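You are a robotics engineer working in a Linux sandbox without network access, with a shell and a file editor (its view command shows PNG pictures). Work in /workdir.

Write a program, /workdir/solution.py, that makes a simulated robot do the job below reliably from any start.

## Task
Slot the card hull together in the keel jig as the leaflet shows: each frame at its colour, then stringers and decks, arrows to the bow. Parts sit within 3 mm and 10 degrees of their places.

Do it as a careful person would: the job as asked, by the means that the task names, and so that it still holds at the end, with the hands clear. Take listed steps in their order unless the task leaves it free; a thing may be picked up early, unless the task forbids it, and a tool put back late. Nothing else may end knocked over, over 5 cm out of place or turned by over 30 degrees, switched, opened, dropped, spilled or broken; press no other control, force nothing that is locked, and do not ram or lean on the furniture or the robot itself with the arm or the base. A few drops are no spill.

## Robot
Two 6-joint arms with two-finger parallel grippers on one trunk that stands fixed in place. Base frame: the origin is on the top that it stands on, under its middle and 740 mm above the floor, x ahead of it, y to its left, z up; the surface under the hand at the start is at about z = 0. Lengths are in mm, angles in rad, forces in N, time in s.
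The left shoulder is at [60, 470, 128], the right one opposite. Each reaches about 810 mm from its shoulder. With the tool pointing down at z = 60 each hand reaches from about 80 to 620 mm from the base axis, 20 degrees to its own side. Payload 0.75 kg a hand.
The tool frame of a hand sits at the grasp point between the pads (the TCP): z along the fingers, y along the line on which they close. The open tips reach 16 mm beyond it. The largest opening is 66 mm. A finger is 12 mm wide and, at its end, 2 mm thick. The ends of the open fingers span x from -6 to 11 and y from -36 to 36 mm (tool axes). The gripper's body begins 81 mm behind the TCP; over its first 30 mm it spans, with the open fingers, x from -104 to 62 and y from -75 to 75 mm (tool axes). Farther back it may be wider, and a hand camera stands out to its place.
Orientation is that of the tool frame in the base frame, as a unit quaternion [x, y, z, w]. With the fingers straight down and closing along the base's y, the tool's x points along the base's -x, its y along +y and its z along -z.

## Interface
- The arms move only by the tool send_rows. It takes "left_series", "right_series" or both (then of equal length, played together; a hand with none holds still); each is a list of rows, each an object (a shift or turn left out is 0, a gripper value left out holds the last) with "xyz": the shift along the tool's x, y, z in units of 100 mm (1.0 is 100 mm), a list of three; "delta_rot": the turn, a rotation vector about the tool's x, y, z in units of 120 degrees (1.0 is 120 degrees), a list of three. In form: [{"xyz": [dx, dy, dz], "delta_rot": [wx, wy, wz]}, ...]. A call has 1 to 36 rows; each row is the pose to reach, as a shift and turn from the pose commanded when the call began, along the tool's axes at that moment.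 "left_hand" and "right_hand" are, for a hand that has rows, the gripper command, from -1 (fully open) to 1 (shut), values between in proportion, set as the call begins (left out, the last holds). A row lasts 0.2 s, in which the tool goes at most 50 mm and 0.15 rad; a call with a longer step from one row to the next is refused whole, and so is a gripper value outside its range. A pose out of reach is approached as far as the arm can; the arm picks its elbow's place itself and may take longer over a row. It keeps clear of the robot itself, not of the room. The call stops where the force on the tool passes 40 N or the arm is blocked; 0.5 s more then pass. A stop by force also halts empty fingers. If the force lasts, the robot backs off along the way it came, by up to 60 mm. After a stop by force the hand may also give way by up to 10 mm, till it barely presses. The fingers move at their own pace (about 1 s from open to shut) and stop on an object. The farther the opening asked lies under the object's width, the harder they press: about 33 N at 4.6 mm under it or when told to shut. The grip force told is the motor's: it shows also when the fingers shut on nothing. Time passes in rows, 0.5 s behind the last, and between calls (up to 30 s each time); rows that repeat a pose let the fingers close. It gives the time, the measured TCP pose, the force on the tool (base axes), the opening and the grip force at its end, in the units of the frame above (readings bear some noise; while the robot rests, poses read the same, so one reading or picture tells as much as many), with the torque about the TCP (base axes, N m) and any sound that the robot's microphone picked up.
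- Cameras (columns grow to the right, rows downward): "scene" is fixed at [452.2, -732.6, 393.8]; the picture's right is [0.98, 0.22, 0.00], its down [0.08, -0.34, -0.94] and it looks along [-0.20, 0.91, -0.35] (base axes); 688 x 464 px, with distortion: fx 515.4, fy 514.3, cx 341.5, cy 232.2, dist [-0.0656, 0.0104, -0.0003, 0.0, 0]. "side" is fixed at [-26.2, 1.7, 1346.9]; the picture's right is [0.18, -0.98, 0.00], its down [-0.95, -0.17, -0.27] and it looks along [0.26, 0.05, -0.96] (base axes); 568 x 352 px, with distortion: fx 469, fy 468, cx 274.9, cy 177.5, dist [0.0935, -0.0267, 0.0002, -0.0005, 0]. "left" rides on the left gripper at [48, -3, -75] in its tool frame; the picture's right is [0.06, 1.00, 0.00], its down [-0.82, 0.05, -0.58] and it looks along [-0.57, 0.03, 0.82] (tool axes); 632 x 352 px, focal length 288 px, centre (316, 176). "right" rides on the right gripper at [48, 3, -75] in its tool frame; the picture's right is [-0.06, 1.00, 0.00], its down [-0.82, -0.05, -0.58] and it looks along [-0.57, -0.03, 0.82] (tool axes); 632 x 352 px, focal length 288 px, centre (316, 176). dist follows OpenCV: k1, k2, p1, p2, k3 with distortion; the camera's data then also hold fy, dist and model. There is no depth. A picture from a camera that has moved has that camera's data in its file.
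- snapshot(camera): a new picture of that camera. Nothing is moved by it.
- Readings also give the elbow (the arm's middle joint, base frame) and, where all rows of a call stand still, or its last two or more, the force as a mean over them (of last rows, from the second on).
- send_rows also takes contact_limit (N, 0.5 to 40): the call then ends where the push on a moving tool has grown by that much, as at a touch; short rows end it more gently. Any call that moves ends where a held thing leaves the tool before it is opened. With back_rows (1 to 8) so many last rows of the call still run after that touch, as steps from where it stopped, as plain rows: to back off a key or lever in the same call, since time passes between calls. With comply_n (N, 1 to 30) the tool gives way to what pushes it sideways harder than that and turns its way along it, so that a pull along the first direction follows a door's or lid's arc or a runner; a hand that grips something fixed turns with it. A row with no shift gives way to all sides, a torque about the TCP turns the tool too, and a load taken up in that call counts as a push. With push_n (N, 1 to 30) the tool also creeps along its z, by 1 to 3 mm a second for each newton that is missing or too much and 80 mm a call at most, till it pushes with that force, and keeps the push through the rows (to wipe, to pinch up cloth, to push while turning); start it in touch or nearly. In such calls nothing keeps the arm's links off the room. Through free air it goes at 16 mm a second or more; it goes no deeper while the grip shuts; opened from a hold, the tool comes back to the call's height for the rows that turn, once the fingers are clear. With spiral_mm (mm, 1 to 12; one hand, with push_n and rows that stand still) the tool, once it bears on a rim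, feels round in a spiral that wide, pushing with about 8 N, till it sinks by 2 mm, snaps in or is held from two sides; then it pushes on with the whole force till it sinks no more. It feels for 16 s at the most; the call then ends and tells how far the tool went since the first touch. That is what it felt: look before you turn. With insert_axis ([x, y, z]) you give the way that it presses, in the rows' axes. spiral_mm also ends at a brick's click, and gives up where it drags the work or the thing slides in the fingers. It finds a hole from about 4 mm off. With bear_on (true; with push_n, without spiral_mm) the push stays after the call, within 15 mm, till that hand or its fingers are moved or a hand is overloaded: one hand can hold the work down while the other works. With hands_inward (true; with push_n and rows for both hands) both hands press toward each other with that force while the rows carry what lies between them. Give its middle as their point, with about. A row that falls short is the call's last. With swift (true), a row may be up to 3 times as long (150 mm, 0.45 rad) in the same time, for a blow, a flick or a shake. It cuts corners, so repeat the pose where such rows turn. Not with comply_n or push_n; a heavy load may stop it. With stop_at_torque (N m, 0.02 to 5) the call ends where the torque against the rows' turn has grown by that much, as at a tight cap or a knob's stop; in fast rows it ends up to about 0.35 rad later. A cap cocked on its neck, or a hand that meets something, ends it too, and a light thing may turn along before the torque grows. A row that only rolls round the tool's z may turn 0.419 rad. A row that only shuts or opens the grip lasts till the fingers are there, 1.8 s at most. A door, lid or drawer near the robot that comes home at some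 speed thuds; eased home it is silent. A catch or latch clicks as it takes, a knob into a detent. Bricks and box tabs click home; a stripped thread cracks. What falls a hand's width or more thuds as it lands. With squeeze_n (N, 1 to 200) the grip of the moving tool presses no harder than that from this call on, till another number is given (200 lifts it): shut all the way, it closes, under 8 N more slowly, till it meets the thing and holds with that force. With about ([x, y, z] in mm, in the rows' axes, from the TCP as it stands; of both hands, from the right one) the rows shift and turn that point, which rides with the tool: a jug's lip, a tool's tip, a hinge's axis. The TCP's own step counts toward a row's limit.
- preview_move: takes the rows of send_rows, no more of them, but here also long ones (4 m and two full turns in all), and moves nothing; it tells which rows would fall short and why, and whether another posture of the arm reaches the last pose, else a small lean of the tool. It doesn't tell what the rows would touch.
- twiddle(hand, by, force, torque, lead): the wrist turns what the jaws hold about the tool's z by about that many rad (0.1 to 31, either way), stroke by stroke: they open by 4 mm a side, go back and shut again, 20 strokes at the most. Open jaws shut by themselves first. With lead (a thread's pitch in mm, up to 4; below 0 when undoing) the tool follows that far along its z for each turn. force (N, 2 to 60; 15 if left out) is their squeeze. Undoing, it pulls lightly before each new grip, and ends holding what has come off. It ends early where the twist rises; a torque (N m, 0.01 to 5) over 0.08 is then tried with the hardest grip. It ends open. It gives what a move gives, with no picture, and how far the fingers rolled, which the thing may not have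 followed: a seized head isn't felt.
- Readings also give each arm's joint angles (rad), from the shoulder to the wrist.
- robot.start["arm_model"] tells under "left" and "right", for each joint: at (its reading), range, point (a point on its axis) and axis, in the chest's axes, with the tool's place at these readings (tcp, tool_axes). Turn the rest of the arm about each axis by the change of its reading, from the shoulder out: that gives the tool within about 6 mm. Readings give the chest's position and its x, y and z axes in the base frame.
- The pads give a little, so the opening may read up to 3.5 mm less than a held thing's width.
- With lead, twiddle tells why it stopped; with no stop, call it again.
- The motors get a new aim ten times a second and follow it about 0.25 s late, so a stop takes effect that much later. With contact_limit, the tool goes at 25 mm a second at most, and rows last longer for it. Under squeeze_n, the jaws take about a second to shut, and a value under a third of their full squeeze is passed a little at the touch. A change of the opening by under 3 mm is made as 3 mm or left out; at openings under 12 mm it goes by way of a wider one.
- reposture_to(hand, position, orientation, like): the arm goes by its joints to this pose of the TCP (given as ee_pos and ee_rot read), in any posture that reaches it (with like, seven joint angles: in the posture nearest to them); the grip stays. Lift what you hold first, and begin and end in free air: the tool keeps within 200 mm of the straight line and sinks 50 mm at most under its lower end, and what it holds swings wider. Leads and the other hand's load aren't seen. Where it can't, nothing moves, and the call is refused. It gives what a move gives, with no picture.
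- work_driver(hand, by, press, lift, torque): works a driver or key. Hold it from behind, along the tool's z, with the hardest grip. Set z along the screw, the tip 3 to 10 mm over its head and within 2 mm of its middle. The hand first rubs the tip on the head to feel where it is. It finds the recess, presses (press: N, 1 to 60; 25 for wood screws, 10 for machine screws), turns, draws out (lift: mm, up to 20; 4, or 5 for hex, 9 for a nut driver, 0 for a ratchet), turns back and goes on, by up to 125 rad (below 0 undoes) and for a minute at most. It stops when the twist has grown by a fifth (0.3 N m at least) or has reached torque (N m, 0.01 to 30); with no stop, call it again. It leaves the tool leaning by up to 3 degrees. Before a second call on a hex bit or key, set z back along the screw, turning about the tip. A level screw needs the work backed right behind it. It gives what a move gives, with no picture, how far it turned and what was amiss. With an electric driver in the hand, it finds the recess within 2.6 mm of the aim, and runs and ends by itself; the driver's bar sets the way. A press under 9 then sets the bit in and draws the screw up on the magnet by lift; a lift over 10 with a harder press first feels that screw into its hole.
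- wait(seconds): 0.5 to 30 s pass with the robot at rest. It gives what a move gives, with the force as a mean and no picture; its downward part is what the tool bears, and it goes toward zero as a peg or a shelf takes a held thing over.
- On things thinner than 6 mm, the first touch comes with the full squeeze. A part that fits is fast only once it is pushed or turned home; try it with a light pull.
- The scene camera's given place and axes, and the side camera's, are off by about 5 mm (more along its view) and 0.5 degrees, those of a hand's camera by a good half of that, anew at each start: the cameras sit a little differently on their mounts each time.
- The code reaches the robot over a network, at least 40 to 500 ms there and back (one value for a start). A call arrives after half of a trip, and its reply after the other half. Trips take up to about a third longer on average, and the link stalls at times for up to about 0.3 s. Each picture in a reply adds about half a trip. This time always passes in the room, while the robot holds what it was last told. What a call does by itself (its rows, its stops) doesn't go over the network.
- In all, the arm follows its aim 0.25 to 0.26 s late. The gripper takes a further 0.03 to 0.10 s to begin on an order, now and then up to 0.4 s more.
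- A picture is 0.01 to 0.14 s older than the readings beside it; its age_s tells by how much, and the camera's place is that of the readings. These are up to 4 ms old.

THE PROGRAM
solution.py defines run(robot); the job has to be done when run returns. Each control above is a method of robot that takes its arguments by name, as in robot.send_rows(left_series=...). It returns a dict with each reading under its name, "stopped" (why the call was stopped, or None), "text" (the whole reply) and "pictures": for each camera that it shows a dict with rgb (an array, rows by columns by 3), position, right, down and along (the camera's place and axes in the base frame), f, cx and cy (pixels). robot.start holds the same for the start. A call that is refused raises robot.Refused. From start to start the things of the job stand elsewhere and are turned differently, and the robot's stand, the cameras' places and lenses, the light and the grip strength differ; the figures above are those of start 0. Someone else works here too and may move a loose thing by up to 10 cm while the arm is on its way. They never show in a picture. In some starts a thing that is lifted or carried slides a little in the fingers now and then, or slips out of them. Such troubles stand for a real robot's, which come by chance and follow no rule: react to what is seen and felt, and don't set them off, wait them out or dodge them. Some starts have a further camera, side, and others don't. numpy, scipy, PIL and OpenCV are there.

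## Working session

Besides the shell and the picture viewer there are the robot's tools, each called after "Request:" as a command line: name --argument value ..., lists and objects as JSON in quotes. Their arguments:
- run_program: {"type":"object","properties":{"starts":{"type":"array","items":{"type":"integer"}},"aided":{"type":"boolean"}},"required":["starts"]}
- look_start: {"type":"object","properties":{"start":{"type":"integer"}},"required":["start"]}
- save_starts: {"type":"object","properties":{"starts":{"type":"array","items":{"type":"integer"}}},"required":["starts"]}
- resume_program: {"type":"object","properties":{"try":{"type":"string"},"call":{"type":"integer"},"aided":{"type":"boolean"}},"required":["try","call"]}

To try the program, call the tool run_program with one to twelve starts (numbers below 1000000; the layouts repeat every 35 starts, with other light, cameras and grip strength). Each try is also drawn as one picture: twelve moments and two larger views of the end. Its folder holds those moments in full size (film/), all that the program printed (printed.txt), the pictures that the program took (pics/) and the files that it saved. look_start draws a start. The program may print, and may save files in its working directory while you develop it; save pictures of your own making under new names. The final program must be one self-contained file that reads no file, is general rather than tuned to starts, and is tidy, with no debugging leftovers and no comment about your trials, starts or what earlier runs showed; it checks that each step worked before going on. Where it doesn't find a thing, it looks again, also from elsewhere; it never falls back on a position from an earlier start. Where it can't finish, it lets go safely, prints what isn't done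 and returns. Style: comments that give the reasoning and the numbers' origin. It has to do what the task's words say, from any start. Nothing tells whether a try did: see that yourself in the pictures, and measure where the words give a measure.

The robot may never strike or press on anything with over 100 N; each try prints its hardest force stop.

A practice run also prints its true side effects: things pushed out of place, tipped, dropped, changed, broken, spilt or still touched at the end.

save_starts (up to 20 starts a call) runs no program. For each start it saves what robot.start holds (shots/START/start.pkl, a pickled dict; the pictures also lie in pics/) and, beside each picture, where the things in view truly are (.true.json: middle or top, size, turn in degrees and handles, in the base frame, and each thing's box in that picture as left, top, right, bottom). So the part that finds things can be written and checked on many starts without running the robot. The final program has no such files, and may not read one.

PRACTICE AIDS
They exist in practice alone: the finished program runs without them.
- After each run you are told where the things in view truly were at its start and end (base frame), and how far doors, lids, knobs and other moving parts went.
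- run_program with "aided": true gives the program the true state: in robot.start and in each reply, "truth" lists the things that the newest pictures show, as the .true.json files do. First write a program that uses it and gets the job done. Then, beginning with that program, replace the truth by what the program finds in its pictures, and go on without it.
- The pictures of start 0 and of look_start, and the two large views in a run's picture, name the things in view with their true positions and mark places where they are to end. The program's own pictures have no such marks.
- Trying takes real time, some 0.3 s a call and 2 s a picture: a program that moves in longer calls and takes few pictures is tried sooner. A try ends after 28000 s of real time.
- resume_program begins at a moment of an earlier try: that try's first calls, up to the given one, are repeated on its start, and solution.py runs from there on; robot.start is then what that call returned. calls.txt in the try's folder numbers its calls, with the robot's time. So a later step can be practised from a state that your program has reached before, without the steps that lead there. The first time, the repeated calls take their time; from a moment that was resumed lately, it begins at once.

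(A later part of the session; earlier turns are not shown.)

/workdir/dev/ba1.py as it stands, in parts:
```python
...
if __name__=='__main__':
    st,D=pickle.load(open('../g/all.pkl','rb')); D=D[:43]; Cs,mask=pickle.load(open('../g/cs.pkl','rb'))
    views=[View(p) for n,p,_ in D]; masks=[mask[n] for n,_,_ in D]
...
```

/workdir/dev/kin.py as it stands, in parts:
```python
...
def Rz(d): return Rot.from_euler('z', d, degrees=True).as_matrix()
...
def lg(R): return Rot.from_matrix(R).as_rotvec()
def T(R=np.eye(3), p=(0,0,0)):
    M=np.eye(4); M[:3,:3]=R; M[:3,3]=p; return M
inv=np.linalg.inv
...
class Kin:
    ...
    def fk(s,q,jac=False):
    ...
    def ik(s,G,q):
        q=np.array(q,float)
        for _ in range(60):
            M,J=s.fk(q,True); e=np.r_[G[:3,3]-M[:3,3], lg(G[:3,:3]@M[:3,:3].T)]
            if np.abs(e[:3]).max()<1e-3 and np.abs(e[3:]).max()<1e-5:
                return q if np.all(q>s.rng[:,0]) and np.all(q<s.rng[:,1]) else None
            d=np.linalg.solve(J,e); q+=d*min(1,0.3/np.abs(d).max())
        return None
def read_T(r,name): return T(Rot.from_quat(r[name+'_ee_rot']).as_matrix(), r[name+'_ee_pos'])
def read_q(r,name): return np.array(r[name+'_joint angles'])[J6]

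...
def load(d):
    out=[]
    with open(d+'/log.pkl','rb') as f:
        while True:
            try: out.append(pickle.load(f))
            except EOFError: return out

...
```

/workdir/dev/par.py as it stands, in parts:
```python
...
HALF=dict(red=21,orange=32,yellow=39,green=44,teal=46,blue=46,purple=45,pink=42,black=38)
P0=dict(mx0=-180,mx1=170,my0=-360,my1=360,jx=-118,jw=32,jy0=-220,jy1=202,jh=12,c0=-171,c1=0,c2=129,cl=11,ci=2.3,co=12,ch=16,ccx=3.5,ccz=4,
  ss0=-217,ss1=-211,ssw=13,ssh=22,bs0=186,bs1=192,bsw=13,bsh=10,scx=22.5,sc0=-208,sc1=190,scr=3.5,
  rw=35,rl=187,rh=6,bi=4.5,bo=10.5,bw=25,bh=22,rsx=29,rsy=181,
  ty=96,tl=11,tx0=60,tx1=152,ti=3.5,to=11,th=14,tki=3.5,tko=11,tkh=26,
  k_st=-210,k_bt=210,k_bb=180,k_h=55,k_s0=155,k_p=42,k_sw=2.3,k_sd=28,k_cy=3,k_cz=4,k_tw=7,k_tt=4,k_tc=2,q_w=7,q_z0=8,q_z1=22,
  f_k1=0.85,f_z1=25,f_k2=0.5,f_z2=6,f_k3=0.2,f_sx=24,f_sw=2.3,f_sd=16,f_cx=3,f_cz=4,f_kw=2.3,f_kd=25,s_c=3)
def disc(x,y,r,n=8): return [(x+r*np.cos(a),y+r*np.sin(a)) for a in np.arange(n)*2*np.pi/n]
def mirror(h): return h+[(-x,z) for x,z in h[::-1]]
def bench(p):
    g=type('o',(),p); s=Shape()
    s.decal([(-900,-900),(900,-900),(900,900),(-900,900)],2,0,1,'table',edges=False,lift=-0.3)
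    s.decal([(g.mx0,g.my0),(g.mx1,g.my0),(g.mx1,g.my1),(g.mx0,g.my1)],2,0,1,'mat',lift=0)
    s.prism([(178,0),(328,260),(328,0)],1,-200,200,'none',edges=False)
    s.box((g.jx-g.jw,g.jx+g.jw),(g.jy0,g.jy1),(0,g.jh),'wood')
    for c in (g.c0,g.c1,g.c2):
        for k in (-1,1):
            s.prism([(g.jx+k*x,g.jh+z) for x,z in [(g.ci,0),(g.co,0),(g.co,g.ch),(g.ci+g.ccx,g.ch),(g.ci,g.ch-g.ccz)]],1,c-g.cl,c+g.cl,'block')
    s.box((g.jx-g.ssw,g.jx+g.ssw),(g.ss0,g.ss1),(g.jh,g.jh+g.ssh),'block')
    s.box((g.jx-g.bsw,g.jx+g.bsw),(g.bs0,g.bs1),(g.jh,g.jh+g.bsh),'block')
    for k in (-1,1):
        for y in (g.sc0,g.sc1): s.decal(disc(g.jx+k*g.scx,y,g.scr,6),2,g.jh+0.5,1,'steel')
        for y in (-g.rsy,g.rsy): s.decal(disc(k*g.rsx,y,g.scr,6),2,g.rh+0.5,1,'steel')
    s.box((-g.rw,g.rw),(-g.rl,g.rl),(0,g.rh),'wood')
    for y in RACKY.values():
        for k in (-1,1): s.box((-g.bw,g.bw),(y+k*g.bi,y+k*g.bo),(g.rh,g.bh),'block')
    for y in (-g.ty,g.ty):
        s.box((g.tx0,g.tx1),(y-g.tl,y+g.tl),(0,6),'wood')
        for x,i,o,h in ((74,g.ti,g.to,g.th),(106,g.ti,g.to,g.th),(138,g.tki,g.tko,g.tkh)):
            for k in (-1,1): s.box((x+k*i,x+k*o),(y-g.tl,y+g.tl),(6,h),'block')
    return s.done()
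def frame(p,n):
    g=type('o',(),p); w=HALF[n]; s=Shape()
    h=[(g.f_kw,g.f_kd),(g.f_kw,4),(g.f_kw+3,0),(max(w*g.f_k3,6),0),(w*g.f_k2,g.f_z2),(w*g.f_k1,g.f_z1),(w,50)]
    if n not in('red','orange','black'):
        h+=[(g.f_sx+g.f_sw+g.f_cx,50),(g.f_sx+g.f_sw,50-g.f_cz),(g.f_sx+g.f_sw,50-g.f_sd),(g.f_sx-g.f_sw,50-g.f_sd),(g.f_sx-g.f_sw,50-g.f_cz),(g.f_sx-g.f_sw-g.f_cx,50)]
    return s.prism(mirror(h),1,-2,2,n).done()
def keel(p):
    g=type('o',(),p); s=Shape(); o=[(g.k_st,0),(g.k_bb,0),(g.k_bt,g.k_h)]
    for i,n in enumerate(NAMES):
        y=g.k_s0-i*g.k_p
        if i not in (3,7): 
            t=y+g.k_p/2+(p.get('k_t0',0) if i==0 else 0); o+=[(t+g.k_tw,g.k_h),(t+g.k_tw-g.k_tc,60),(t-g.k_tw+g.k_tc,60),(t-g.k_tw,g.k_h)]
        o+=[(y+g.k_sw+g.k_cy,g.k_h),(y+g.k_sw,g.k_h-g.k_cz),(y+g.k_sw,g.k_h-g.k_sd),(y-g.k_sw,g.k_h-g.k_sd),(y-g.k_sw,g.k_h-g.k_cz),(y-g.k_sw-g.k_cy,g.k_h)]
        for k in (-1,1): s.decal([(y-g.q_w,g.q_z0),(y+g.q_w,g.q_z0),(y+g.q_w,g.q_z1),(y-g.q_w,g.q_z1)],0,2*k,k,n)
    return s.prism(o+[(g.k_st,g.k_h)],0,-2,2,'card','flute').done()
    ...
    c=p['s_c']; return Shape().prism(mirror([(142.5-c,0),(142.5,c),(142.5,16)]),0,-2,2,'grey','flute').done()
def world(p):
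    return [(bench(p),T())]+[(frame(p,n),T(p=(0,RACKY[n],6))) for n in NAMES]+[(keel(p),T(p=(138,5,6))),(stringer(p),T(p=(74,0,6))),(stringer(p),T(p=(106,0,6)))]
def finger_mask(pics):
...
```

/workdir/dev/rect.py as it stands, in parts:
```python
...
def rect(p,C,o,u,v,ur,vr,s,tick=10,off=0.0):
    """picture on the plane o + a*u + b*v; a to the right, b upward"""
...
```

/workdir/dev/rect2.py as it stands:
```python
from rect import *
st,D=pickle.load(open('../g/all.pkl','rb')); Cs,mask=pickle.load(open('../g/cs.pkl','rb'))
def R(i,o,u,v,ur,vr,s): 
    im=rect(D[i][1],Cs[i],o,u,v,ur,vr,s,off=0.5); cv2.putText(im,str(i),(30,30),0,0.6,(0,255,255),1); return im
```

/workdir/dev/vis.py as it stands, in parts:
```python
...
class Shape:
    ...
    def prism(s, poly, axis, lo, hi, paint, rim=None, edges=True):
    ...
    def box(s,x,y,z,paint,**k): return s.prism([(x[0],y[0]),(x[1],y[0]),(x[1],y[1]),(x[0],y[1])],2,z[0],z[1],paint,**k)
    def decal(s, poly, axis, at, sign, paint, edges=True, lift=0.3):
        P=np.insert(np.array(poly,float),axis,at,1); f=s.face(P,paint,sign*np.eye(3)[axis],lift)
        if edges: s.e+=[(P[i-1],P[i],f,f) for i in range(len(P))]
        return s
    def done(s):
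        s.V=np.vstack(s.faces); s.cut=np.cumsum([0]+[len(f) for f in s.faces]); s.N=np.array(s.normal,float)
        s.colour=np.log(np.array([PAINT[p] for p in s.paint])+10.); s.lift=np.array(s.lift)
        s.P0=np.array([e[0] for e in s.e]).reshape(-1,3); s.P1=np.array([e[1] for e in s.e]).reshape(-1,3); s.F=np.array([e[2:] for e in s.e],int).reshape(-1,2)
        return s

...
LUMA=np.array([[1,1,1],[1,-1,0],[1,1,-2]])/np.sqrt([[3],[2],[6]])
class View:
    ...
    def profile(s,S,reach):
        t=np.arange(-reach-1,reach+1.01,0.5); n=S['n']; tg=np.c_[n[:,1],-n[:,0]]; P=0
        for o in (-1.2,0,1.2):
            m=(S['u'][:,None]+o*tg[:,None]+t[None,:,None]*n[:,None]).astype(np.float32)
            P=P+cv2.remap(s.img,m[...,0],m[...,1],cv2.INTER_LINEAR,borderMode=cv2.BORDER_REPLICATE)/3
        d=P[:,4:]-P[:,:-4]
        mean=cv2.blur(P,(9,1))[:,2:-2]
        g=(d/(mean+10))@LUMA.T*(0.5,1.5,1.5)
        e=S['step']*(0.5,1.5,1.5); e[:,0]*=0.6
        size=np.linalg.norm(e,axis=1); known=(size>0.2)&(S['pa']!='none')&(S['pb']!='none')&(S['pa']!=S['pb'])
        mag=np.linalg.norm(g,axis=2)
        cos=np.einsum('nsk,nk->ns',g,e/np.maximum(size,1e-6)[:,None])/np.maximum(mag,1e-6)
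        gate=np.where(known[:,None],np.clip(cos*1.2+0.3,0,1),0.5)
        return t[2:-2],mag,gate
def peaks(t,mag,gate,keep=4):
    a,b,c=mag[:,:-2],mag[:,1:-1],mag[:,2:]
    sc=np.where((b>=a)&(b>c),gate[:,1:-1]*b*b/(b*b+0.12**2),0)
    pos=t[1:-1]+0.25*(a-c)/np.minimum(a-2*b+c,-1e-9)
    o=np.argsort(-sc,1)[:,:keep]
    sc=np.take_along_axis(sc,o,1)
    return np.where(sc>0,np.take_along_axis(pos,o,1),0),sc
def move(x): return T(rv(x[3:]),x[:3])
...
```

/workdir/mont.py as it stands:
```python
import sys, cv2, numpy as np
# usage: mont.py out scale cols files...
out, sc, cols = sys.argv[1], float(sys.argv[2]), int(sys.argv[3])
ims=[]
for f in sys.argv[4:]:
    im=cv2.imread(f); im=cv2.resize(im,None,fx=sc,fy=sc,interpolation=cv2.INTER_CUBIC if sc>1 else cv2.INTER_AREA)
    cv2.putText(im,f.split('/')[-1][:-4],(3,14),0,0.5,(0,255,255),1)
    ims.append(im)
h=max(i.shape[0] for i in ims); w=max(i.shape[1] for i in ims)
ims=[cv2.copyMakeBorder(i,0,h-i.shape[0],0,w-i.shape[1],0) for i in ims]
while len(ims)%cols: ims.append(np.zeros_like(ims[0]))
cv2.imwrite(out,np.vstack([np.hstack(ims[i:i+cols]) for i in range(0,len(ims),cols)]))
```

View /workdir/v/a.png

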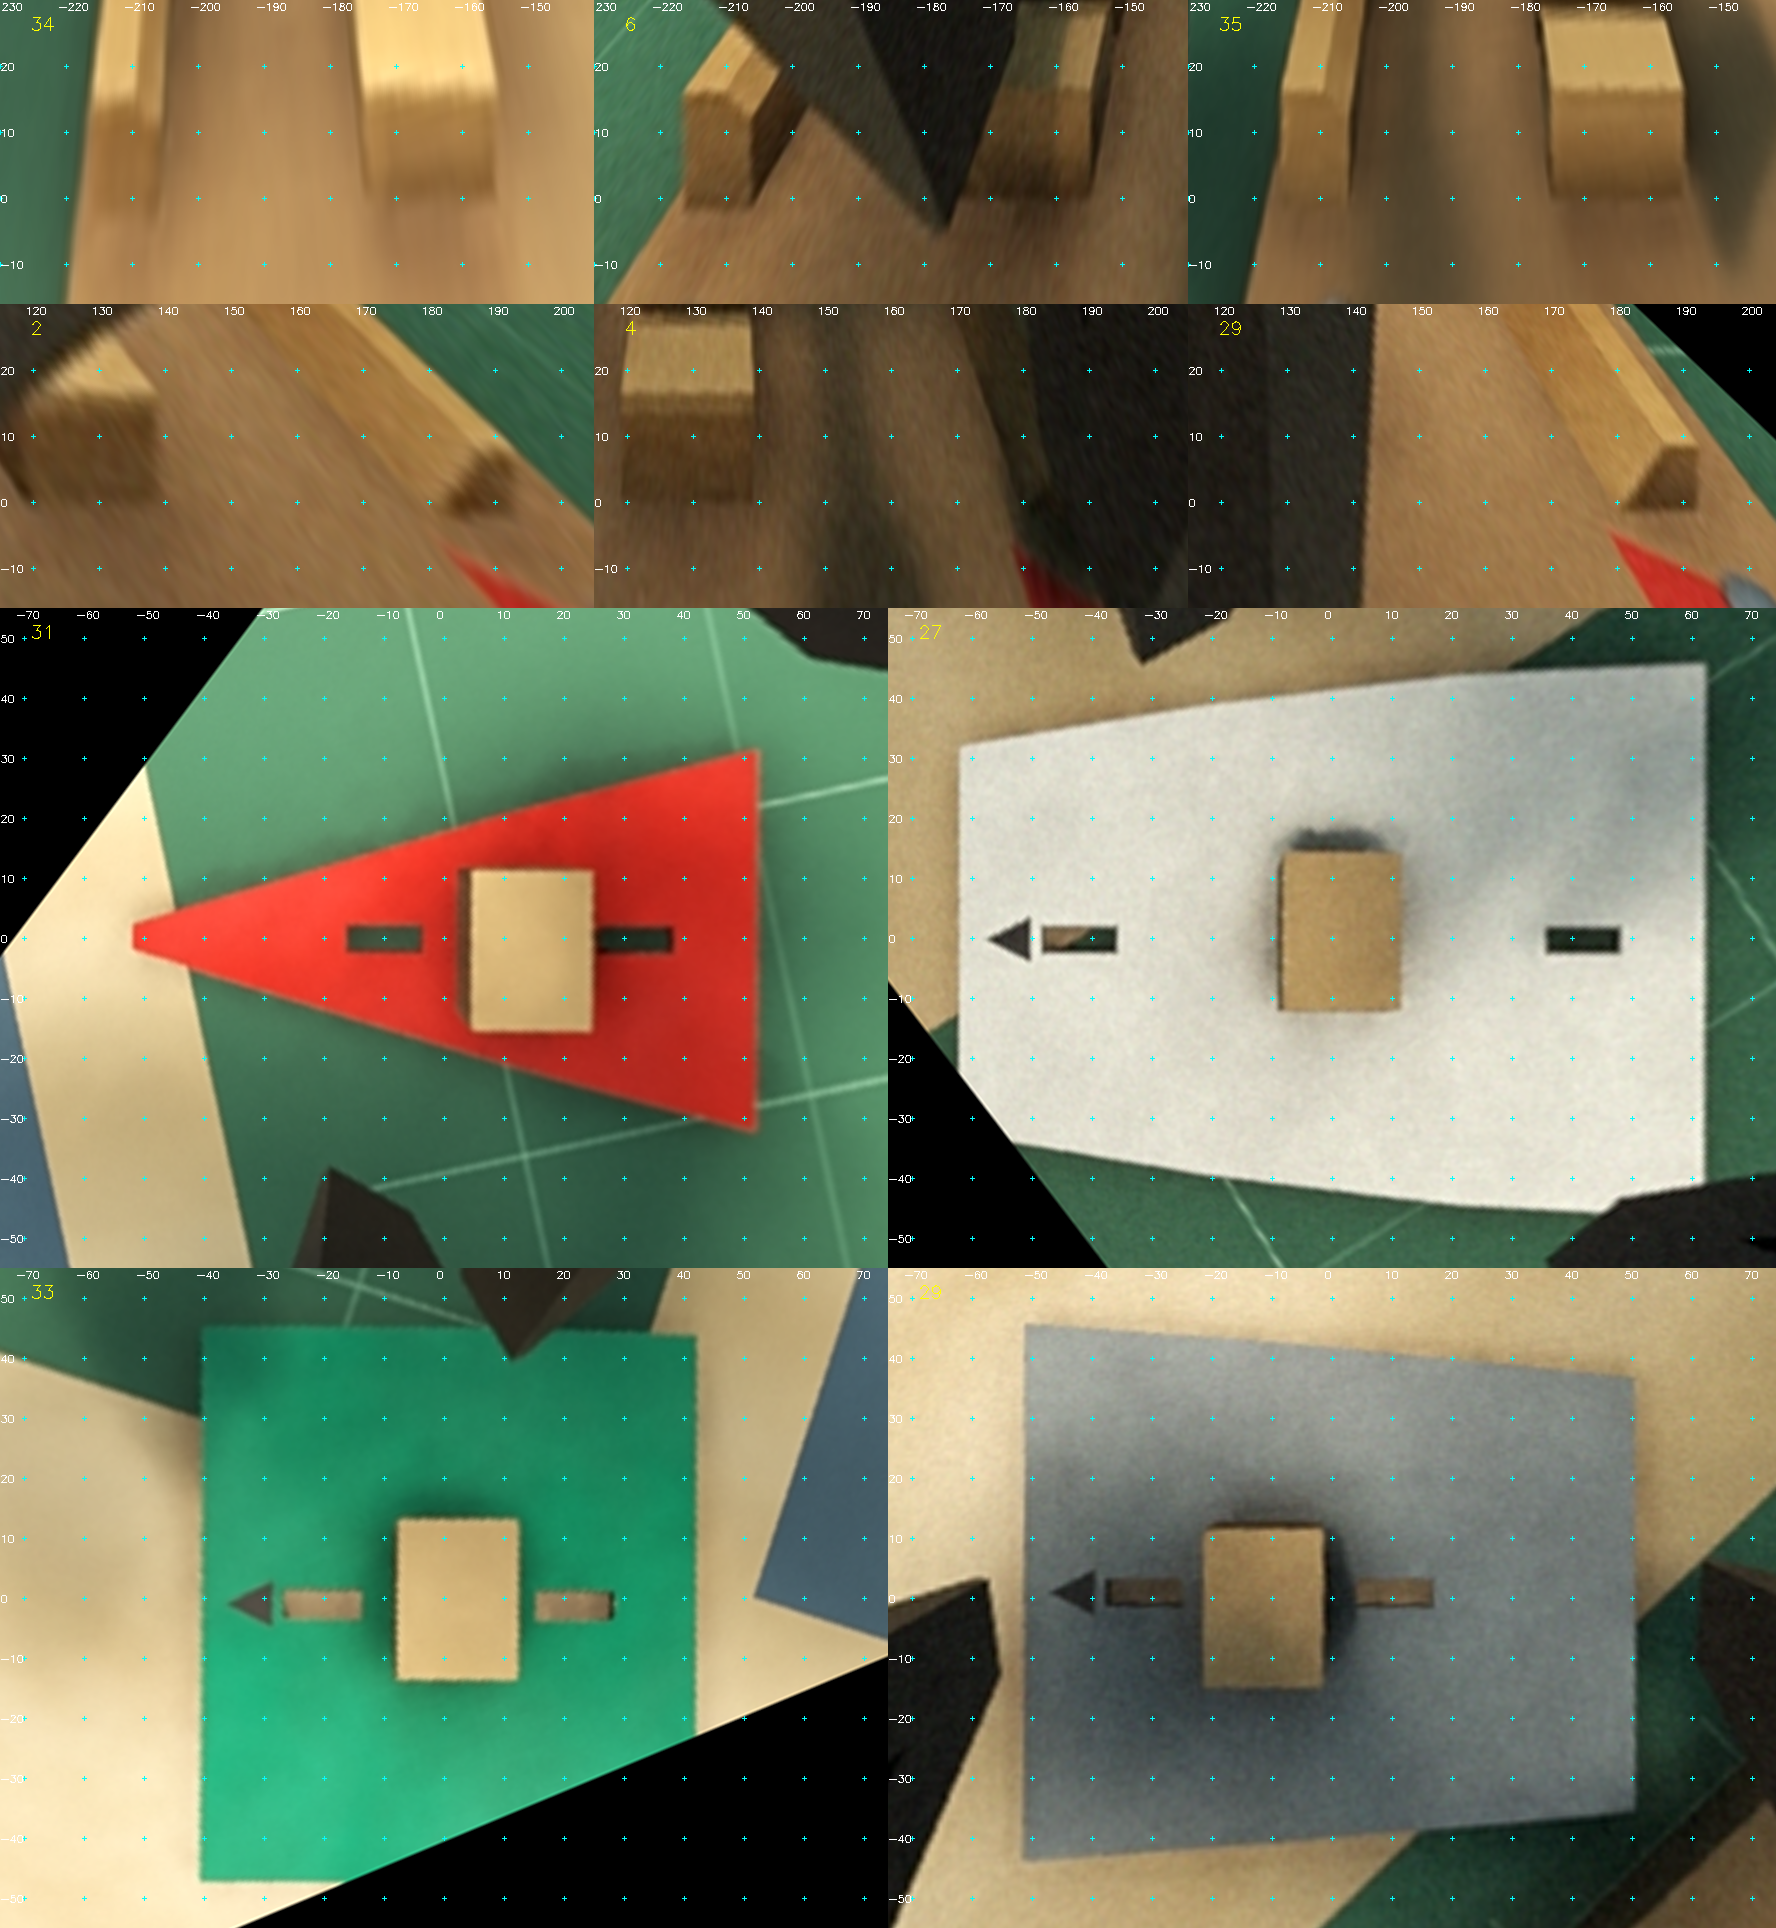

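```bash
cd /workdir/dev; python3 - <<'EOF'
import re
s=open('par.py').read()
s=s.replace("s.box((g.jx-g.ssw,g.jx+g.ssw),(g.ss0,g.ss1),(g.jh,g.jh+g.ssh),'block')","s.prism([(y,g.jh+z) for y,z in [(g.ss0,0),(g.ss2,0),(g.ss2,g.ssh-g.ssc),(g.ss1,g.ssh),(g.ss0,g.ssh)]],0,g.jx-g.ssw,g.jx+g.ssw,'block')")
s=s.replace("s.box((g.jx-g.bsw,g.jx+g.bsw),(g.bs0,g.bs1),(g.jh,g.jh+g.bsh),'block')","s.prism([(y,g.jh+z) for y,z in [(g.bs2,0),(g.bs1,0),(g.bs1,g.bsh),(g.bs0,g.bsh)]],0,g.jx-g.bsw,g.jx+g.bsw,'block')\n    s.decal([(g.jx+g.ax-g.aw,g.ay0),(g.jx+g.ax+g.aw,g.ay0),(g.jx+g.ax,g.ay1)],2,g.jh,1,'red',lift=0.1)")
s=s.replace("s.box((-g.bw,g.bw),(y+k*g.bi,y+k*g.bo),(g.rh,g.bh),'block')","s.prism([(y+k*a,z) for a,z in [(g.bi,g.rh),(g.bo,g.rh),(g.bo,g.bh),(g.bi+g.bcx,g.bh),(g.bi,g.bh-g.bcz)]],0,-g.bw,g.bw,'block')")
s=s.replace("s.box((x+k*i,x+k*o),(y-g.tl,y+g.tl),(6,h),'block')","s.prism([(x+k*a,z) for a,z in [(i,6),(o,6),(o,h),(i+g.tcx,h),(i,h-g.tcz)]],1,y-g.tl,y+g.tl,'block')")
s=s.replace("if i not in (3,7): ","if i!=3:").replace("o+=[(t+g.k_tw,g.k_h),(t+g.k_tw-g.k_tc,60),(t-g.k_tw+g.k_tc,60),(t-g.k_tw,g.k_h)]","o+=[(t+g.k_tw,g.k_h),(t+g.k_tw,60-g.k_tt),(t+g.k_tw-g.k_tc,60),(t-g.k_tw+g.k_tc,60),(t-g.k_tw,60-g.k_tt),(t-g.k_tw,g.k_h)]")
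s=s.replace("(max(w*g.f_k3,6),0),(w*g.f_k2,g.f_z2),(w*g.f_k1,g.f_z1)","(p['fb_'+n],0),(p['fm_'+n],g.f_z1)")
s=s.replace("def world(p):\n    return ","""def deck(p,n):
    g=type('o',(),p); s=Shape()
    paint,side,slots={'bow':('red',[(31.5,-52),(2,52)],(10,-32)),'fore':('white',[(46,-62),(g.df1,-21),(g.df2,21),(g.df3,62)],(42,-42)),
      'middle':('lawn',[(g.dm1,-41),(46,0),(46,41)],(21,-21)),'stern':('slate',[(g.ds1,-51),(g.ds3,-32),(g.ds2,10),(45,51)],(31,-11))}[n]
    s.prism(mirror(side),2,0,g.d_t,paint,'card' if n=='white' else None); m=np.mean(slots)
    for y in slots: s.decal([(-g.d_sw,y-g.d_sl),(g.d_sw,y-g.d_sl),(g.d_sw,y+g.d_sl),(-g.d_sw,y+g.d_sl)],2,g.d_t,1,'none')
    if n!='bow': s.decal([(-g.d_aw,slots[0]+g.d_a0),(g.d_aw,slots[0]+g.d_a0),(0,slots[0]+g.d_a1)],2,g.d_t,1,'ink')
    return s.box((-g.d_kx,g.d_kx),(m-g.d_ky,m+g.d_ky),(g.d_t,g.d_h),'block').done()
DK=dict(bow=(295,-247,78),fore=(271,407,-32),middle=(138,-271,-72),stern=(115,129,46))
def world(p):
    return world0(p)+[(deck(p,n),T(Rz(a+90+p['Da'+n]),(x-335+p['Dx'+n],y-70+p['Dy'+n],0))) for n,(x,y,a) in DK.items()]
def world0(p):
    return """)
s=s.replace("def disc(","""P0.update(ss2=-205.5,ssc=4,bs2=180.5,ax=-21,aw=7,ay0=177,ay1=191,bcx=2,bcz=3,tcx=2,tcz=3,df1=44,df2=39,df3=32.3,dm1=45,ds1=36,ds3=38,ds2=42,d_t=3,d_sw=2.3,d_sl=6.3,d_aw=3.5,d_a0=8,d_a1=15.5,d_kx=12,d_ky=9,d_h=19)
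P0.update({k+n:0 for k in('Dx','Dy','Da') for n in('bow','fore','middle','stern')}); P0.update({'fb_'+n:HALF[n]*0.58 for n in HALF}); P0.update({'fm_'+n:HALF[n]*0.86 for n in HALF})
def disc(""")
open('par.py','w').write(s)
s=open('vis.py').read()
s=s.replace("        return t[2:-2],mag,gate","        return t[2:-2],np.linalg.norm(d@LUMA.T*(0.7,1.3,1.3),axis=2),mag,gate")
s=s.replace("""def peaks(t,mag,gate,keep=4):
    a,b,c=mag[:,:-2],mag[:,1:-1],mag[:,2:]
    sc=np.where((b>=a)&(b>c),gate[:,1:-1]*b*b/(b*b+0.12**2),0)""","""def peaks(t,raw,mag,gate,keep=4):
    a,b,c=raw[:,:-2],raw[:,1:-1],raw[:,2:]; m=mag[:,1:-1]**2
    sc=np.where((b>=a)&(b>c),gate[:,1:-1]*m/(m+0.12**2),0)""")
open('vis.py','w').write(s)
EOF
python3 ba1.py "dict(ti=2.5,tki=2.5,bi=2.5,k_tw=6,k_tc=2.5,k_tt=4)"; cd ..;  python3 mont.py v/a.png 0.75 2 g/o10.png g/o22.png g/o39.png g/o29.png
```

```text
7 2 0.8103562138198117 0.5696886354555393
5 1.5 0.7948117324860049 0.4888540850347245
4 1.0 0.767813112953022 0.4269388058763432
3 0.7 0.7380728733085895 0.38003329210899195
7 2 0.8105811215785489 0.568769729760254
5 1.5 0.7947879145157299 0.4883488042543573
4 1.0 0.7679232236013293 0.42510703603225414
3 0.7 0.7374400615580318 0.37965841319205157
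mx0=-179.85, mx1=169.97, my0=-359.77, my1=359.88, jx=-117.98, jw=32.16, jy0=-218.18, jy1=202.22, jh=13.77, c0=-165.04, c1=2.99, c2=129.01, cl=10.04, ci=2.14, co=11.33, ch=16.94, ccx=2.92, ccz=3.23, ss0=-215.79, ss1=-209.61, ssw=12.04, ssh=17.91, bs0=186.59, bs1=191.76, bsw=12.05, bsh=10.01, scx=22.01, sc0=-206.08, sc1=189.84, scr=3.84, rw=35.18, rl=186.26, rh=5.97, bi=2.40, bo=11.66, bw=25.04, bh=21.95, rsx=29.01, rsy=179.97, ty=95.06, tl=11.10, tx0=60.01, tx1=152.33, ti=2.47, to=11.66, th=13.17, tki=2.18, tko=11.44, tkh=23.95, k_st=-210.22, k_bt=209.75, k_bb=174.07, k_h=51.76, k_s0=145.03, k_p=42.02, k_sw=2.14, k_sd=26.47, k_cy=2.47, k_cz=3.75, k_tw=6.18, k_tt=4.45, k_tc=2.50, q_w=7.91, q_z0=8.18, q_z1=24.96, f_k1=0.86, f_z1=20.25, f_k2=0.62, f_z2=4.11, f_k3=0.16, f_sx=21.98, f_sw=2.35, f_sd=16.05, f_cx=2.39, f_cz=4.36, f_kw=2.25, f_kd=24.27, s_c=3.03, ss2=-205.68, ssc=4.24, bs2=179.66, ax=-21.00, aw=7.06, ay0=176.08, ay1=191.35, bcx=2.87, bcz=3.61, tcx=2.92, tcz=3.55, df1=44.39, df2=39.20, df3=32.33, dm1=44.89, ds1=36.18, ds3=38.09, ds2=41.98, d_t=3.75, d_sw=2.29, d_sl=6.27, d_aw=3.67, d_a0=8.28, d_a1=16.14, d_kx=12.08, d_ky=9.08, d_h=18.77, Dxbow=0.23, Dxfore=0.12, Dxmiddle=-0.35, Dxstern=-0.30, Dybow=0.34, Dyfore=-0.40, Dymiddle=-0.34, Dystern=0.18, Dabow=-0.52, Dafore=-0.16, Damiddle=-0.24, Dastern=-0.07, fb_red=9.80, fb_orange=21.10, fb_yellow=16.25, fb_green=20.69, fb_teal=24.83, fb_blue=26.69, fb_purple=27.01, fb_pink=24.92, fb_black=22.02, fm_red=17.16, fm_orange=25.93, fm_yellow=32.54, fm_green=37.36, fm_teal=40.00, fm_blue=40.60, fm_purple=39.87, fm_pink=37.25, fm_black=33.31, k_t0=-0.02
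[0.71, 0.71, 0.76, 0.76, 0.74, 0.75, 0.74, 0.72, 0.73, 0.72, 0.74, 0.74, 0.76, 0.75, 0.76, 0.75, 0.74, 0.75, 0.75, 0.75, 0.73, 0.68, 0.66, 0.72, 0.73, 0.75, 0.79, 0.79, 0.75, 0.79, 0.74, 0.72, 0.75, 0.77, 0.74, 0.75, 0.74, 0.75, 0.74, 0.7, 0.75, 0.77, 0.75]
```

View /workdir/v/a.png

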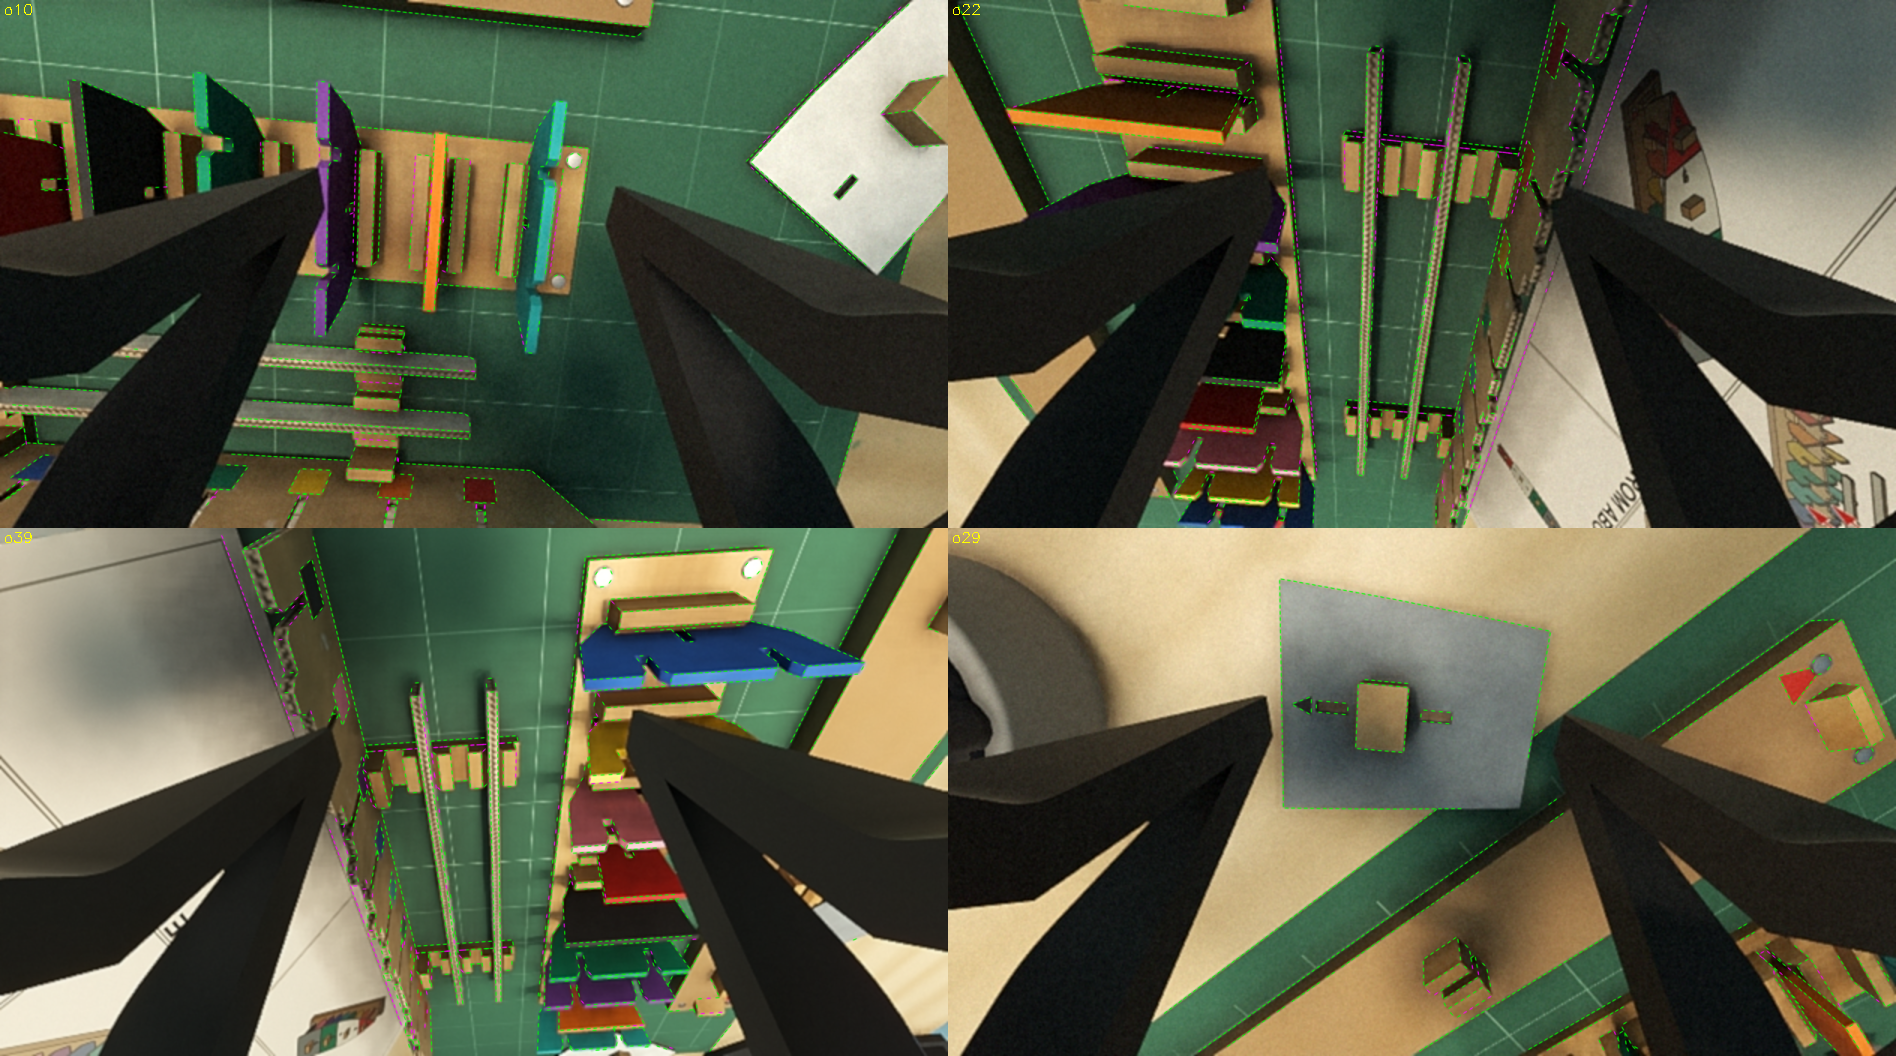

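```bash
cd /workdir/dev
cat > armerr.py <<'EOF'
from par import *; from kin import *
from scipy.optimize import least_squares
np.set_printoptions(suppress=True,linewidth=200,precision=2)
st,D=pickle.load(open('../g/all.pkl','rb')); D=D[:43]; Cs,mask=pickle.load(open('../g/cs.pkl','rb'))
B=T(p=(335,70,0))
for c in('left','right'):
    k=Kin(st,c); I=[i for i,d in enumerate(D) if d[0]==c]
    Ms=[inv(read_T(D[i][2],c))@View(D[i][1]).read for i in I]
    M=T(Rot.from_matrix([m[:3,:3] for m in Ms]).mean().as_matrix(),np.mean([m[:3,3] for m in Ms],0)); print(c,M[:3,3],np.std([m[:3,3] for m in Ms],0)); print(np.round(M[:3,:3].T,4).tolist())
    qs=[k.ik(View(D[i][1]).read@inv(M),read_q(D[i][2],c)) for i in I]
    print('ik-read',1000*np.mean([q-read_q(D[i][2],c) for q,i in zip(qs,I)],0),1000*np.std([q-read_q(D[i][2],c) for q,i in zip(qs,I)],0))
    def grav(q):
        F,J=k.fk(q,True); a=J[3:]; 
        return np.array([J[2,1]/500,J[2,2]/300,J[2,3]/100,J[2,4]/100])
    def res(x,mode):
        out=[]
        for q,i in zip(qs,I):
            dq=x[:6]/1000; 
            if mode: dq=dq+np.r_[0,x[12:16]*grav(q),0]/1000
            E=inv(B@Cs[i])@k.fk(q+dq)@M@move(np.r_[x[6:9],x[9:12]/1000]); out.append(np.r_[E[:3,3],lg(E[:3,:3])*200])
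        return np.r_[np.ravel(out),x/np.r_[[50]*6,[3]*3,[6]*3,[30]*4]*0.3]
    for mode in(0,1):
        s=least_squares(res,np.zeros(16),args=(mode,),loss='soft_l1',f_scale=0.5); r=s.fun[:-16].reshape(-1,6); print(mode,s.x,'\n',np.median(np.abs(r),0)*1.48)
    M2=M@move(np.r_[s.x[6:9],s.x[9:12]/1000])
    for q,i in zip(qs,I):
        qt=k.ik(B@Cs[i]@inv(M2),q); print(i,q.round(1),(1000*(qt-q)).round(0),'|',(1000*(qt-q)-s.x[:6]-np.r_[0,s.x[12:16]*grav(q),0]).round(0),np.round(r[I.index(i)],1))
EOF
python3 armerr.py | sed 's/  */ /g'
```

```text
left [ 47.61 -2.32 -74.59] [0.49 0.25 0.21]
[[0.0602, 0.9982, -0.0001], [-0.8156, 0.0492, -0.5765], [-0.5755, 0.0348, 0.8171]]
ik-read [-0.69 -0.5 1.02 -0.73 -1.56 -0.1 ] [1.1 1.12 1.97 1.16 0.88 1.25]
0 [-12.07 0.63 -7.3 26.23 20.19 19.42 2.11 -0.74 1.94 2.39 -1.07 -1.56 0. 0. 0. 0. ] 
 [0.72 0.43 0.61 0.24 0.41 0.17]
1 [-12.24 3.99 -3.6 26.57 19.17 19.12 2.1 -0.66 1.61 1.87 -0.83 -1.38 3.1 3.82 -0.62 2.24] 
 [0.84 0.43 0.61 0.26 0.44 0.1 ]
0 [ 1. -0.1 1.8 -0. 1.5 1. ] [-15. 1. -7. 27. 19. 17.] | [-3. -1. 1. 0. -0. -2.] [-0.5 -0.6 -0.4 -0.1 -0. 0.1]
1 [ 1.2 0.2 1.4 -0. 1.5 1.2] [-13. 0. -6. 26. 19. 20.] | [-0. -1. 1. -0. 0. 0.] [-0.4 -0.2 0.1 0.1 -0.1 0.1]
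2 [ 1.3 0.2 1.6 -0. 1.3 1.3] [-12. -2. -4. 26. 17. 19.] | [ 0. -3. 4. -1. -2. -0.] [-0.8 0.1 0.4 0.2 0.3 0.1]
3 [ 1. -0.2 2.3 -0. 1. 1. ] [-16. 1. -5. 27. 17. 14.] | [-4. -1. 2. 1. -2. -5.] [-0.6 -0.5 -0.5 -0. 0.4 0. ]
4 [ 1.1 -0.1 2.2 -0. 1. 1.1] [-13. 1. -5. 27. 17. 17.] | [-1. -1. 2. 1. -2. -3.] [-0.3 -0.1 -0.2 0. 0.4 -0. ]
5 [ 1.3 0.3 1.7 -0. 1.1 1.3] [-12. -1. -5. 26. 18. 19.] | [ 0. -2. 2. -0. -1. -0.] [-0.5 -0. 0.4 0.1 0.2 -0. ]
6 [ 1.3 0.7 0.9 -0. 1.5 1.3] [-11. -0. -9. 27. 22. 21.] | [ 1. -1. -2. 0. 3. 2.] [ 0. 0. 1.2 -0. -0.1 0. ]
7 [1.1 0.7 0.9 0.4 1.8 1.1] [-12. 4. -14. 28. 26. 23.] | [ 1. 3. -7. 1. 6. 4.] [ 0.4 0.1 0.8 -0.4 -0.5 -0. ]
8 [0.8 0.1 1.8 0.3 1.6 0.8] [-14. 4. -9. 26. 24. 19.] | [-2. 2. -3. -1. 4. -0.] [-0.1 -0.8 0.2 -0.2 -0.3 -0.1]
9 [0.9 0.6 0.8 0.3 1.9 1. ] [-11. 4. -13. 26. 24. 24.] | [ 2. 3. -6. -1. 4. 5.] [ 0.7 0.3 0.4 0.1 -0.6 0.2]
10 [0.7 0.3 1.5 0.2 1.6 0.6] [-11. 4. -11. 24. 22. 22.] | [ 2. 2. -4. -2. 2. 3.] [ 0.8 -0.2 -0. 0.2 -0.5 -0.1]
11 [0.9 0.7 0.9 0.3 1.8 0.9] [-10. 5. -15. 26. 25. 24.] | [ 2. 4. -8. -0. 5. 5.] [ 1. 0.4 0.3 -0. -0.6 0.1]
12 [0.7 0.3 1.5 0. 1.3 0.7] [-12. 6. -14. 27. 24. 20.] | [ 0. 4. -6. 0. 5. 1.] [ 0.8 -0.5 -0.3 -0.5 -0.3 -0.2]
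13 [0.8 0.5 1.2 0. 1.4 0.8] [-11. 5. -15. 27. 24. 21.] | [ 1. 5. -8. 0. 5. 2.] [ 1. -0.2 -0.1 -0.3 -0.4 -0.1]
14 [0.9 0.9 0.5 0. 1.7 0.9] [-11. 13. -32. 27. 33. 22.] | [ 1. 13. -24. 0. 14. 3.] [ 1.2 -0. 0.1 -0.3 -0.5 0. ]
15 [ 0.7 0.2 1.9 -0.3 0.8 0.9] [-13. 6. -13. 33. 21. 12.] | [-1. 4. -6. 6. 3. -7.] [ 0.6 -0.3 -0.6 -1. 0.4 -0.2]
16 [ 0.9 0.4 1.6 -0.3 1. 1. ] [-13. 5. -14. 31. 22. 15.] | [-0. 4. -6. 5. 4. -4.] [ 0.9 -0.1 -0.4 -0.8 0.1 -0.1]
17 [ 1. 0.7 1.1 -0.3 1.2 1.1] [-13. 6. -19. 33. 25. 15.] | [ -1. 6. -11. 6. 6. -4.] [ 1. -0.4 -0.2 -1. 0.1 0.1]
18 [ 0.6 -0. 2. 0. 1.2 -0.2] [-12. 3. -7. 27. 18. 18.] | [-0. 1. -0. 0. -1. -1.] [-0.2 -0. -0.4 -0. 0.1 -0.1]
19 [ 0.6 -0. 2. 0. 1.2 -1. ] [-15. 2. -5. 28. 18. 16.] | [-3. -0. 2. 1. -1. -4.] [-0.3 0.9 0.1 0.2 0.2 0.1]
20 [ 0.4 -0. 2.2 0.4 0.9 -1.4] [-13. 4. -6. 29. 20. 16.] | [-1. 2. 1. 2. 1. -3.] [ 0.1 0.8 -0.4 0.1 0.5 0.5]
21 [ 0.5 0.2 1.6 0. 1.2 -1. ] [-12. 3. -7. 27. 19. 19.] | [-0. 1. 0. 1. -0. -0.] [-0.1 0.3 -0.5 -0. 0.2 0.1]
22 [ 0.6 0.4 1.4 0. 1.3 -0.9] [-12. 3. -8. 28. 19. 19.] | [-0. 2. -0. 2. -0. -0.] [-0.1 0.2 -0.6 0.1 0.3 0.2]
23 [ 0.8 -0.3 2.3 -0. 1.1 -0.8] [-19. -0. -4. 29. 17. 11.] | [-7. -3. 3. 3. -2. -9.] [-0.7 1.3 0.5 0.6 0.2 0. ]
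24 [ 0.9 -0.2 2.3 -0. 1. -0.7] [-17. -1. -3. 29. 17. 11.] | [-5. -4. 4. 3. -2. -8.] [-0.3 1.1 0.6 0.6 0.2 -0.1]
25 [ 1.1 0.2 1.9 -0. 1.1 -0.4] [-14. -3. -3. 29. 17. 16.] | [-1. -5. 4. 3. -2. -3.] [0. 0.3 1. 0.7 0.3 0. ]
26 [ 0.4 -0.2 2.2 -0.1 1.4 -0.6] [-14. 4. -6. 25. 15. 17.] | [-2. 1. 1. -2. -5. -2.] [-0.9 0.2 -0.6 0.4 -0.4 -0.4]
27 [ 0.2 -0.2 2.3 0.1 1.3 0.2] [-11. 7. -8. 24. 17. 20.] | [ 1. 5. -2. -2. -3. 1.] [ 0.3 -0.6 -1.1 0.2 -0.3 -0.3]
28 [1.3 0. 1.9 0.2 1.3 1.2] [-14. -0. -5. 27. 20. 17.] | [-2. -2. 2. 1. 1. -2.] [-0.7 -0.5 0.1 -0.2 0.1 -0. ]
29 [1.3 0.2 1.8 0.1 1.4 0.5] [-13. -3. -3. 26. 19. 18.] | [-1. -5. 3. -0. -1. -1.] [-0.8 0.3 1. 0.4 0.3 0. ]
right [ 47.36 2.84 -75.91] [0.19 0.44 0.18]
[[-0.0592, 0.9982, 0.0018], [-0.816, -0.0474, -0.5761], [-0.575, -0.0356, 0.8174]]
ik-read [ 0.22 0.77 -1.14 -1.42 -0.02 0.45] [0.87 0.91 1.26 0.75 1.61 0.58]
0 [-27.87 -20.42 17.46 96.12 -20.97 -51.08 -1.72 -5.02 2.6 0.3 -0.71 -0.88 0. 0. 0. 0. ] 
 [1.56 0.84 1.41 0.5 0.83 0.69]
1 [-28.18 -27.06 10.84 96.1 -18.1 -50.79 -1.55 -5.39 3.4 0.2 -0.45 -0.73 -5.76 -5.76 -5.14 3.14] 
 [1.84 1.01 1.04 0.24 0.52 0.59]
30 [0.7 0.1 1.9 0.2 1.4 0.6] [-35. -21. 19. 92. -19. -59.] | [-7. 2. 4. -2. -2. -8.] [ 2.3 -0.9 -2.1 -0.3 0.3 0.3]
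31 [ 0.8 0.2 1.9 -0. 1.4 -0. ] [-32. -19. 18. 95. -23. -58.] | [-4. 4. 3. -1. -7. -7.] [ 1.8 0.7 -2.1 -0.1 -0.4 0.5]
32 [ 1. -0.2 2.2 0.2 1.3 1. ] [-34. -23. 11. 98. -8. -57.] | [-6. 1. -5. 4. 9. -7.] [ 0. -1.5 1.2 -1.2 -0.2 0.2]
33 [ 1.1 -0.1 2.2 0.1 1.3 0.3] [-28. -19. 7. 97. -11. -54.] | [ 0. 5. -8. 2. 6. -3.] [-0.8 -1.5 0.3 -0.8 -0.4 0.4]
34 [ 1.2 0.1 1.7 -0. 1.3 1.2] [-27. -25. 14. 95. -17. -48.] | [ 1. -2. -2. -1. 1. 3.] [-0.3 -0.3 1.3 0.3 -0.2 -0.4]
35 [ 1.2 0.2 1.9 -0. 1.1 1.2] [-25. -24. 15. 97. -19. -50.] | [ 4. -2. -1. 1. -1. 1.] [-0.6 0.7 1.3 0.1 -0.8 0.1]
36 [ 1.1 0.1 2. -0. 1.1 -0.5] [-24. -26. 17. 96. -21. -48.] | [ 4. -2. 1. -1. -3. 3.] [-1.2 -0.7 -0.1 0.7 0.1 0.6]
37 [ 0.9 0.3 1.6 -0. 1.3 -0.7] [-28. -24. 20. 94. -23. -50.] | [ 0. -2. 4. -2. -5. 1.] [-0. 0.7 -0.1 0.1 0.6 0.3]
38 [ 0.7 0.2 1.9 0.3 0.8 -1. ] [-28. -23. 19. 99. -19. -57.] | [-0. -0. 3. 5. -0. -6.] [-0.6 0.6 -0.2 0.3 -0.7 -0.2]
39 [ 0.8 0.6 1.1 -0. 1.5 -0.8] [-28. -30. 38. 93. -34. -47.] | [ 0. -9. 22. -4. -16. 4.] [-1.2 2.5 -0.3 -0.1 1.3 -0.2]
40 [ 0.9 0.5 1.4 -0.3 1.1 1. ] [-31. -25. 22. 100. -22. -52.] | [-2. -4. 5. 1. -3. -1.] [ 1.3 -0.4 0. -0.1 0. -0.4]
41 [ 1. 0.7 1. -0.3 1.3 1.1] [-29. -28. 30. 98. -24. -45.] | [-1. -8. 12. -1. -4. 6.] [ 1.6 -0.1 0.7 0.2 0.8 -0.9]
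42 [0.9 0.7 0.9 0.3 1.8 0.9] [-30. -32. 43. 93. -33. -54.] | [ -2. -11. 27. -0. -16. -3.] [ 2.2 1.3 -2. 0.1 0.1 -0.8]
```

```bash
cd /workdir/dev; python3 - <<'EOF'
import cv2,numpy as np
ims=[]
for i in (32,43,44,46):
    im=cv2.imread(f'../g/{i}.png'); im=(255*(im/255.)**0.5).astype(np.uint8)[100:]
    im=cv2.resize(im,None,fx=1.5,fy=1.5,interpolation=cv2.INTER_CUBIC)
    for x in range(0,632,50):
        cv2.putText(im,str(x),(int(x*1.5),10),0,0.35,(255,0,0),1)
        for y in range(100,352,50): cv2.drawMarker(im,(int(x*1.5),int((y-100)*1.5)),(255,255,0),0,5)
    ims.append(im)
s=cv2.imread('../runs/003_start0/film/10_28s.png'); print(s.shape)
cv2.imwrite('../v/a.png',np.vstack([np.hstack(ims[:2]),np.hstack(ims[2:])]))
EOF
```

```text
(400, 640, 3)
```

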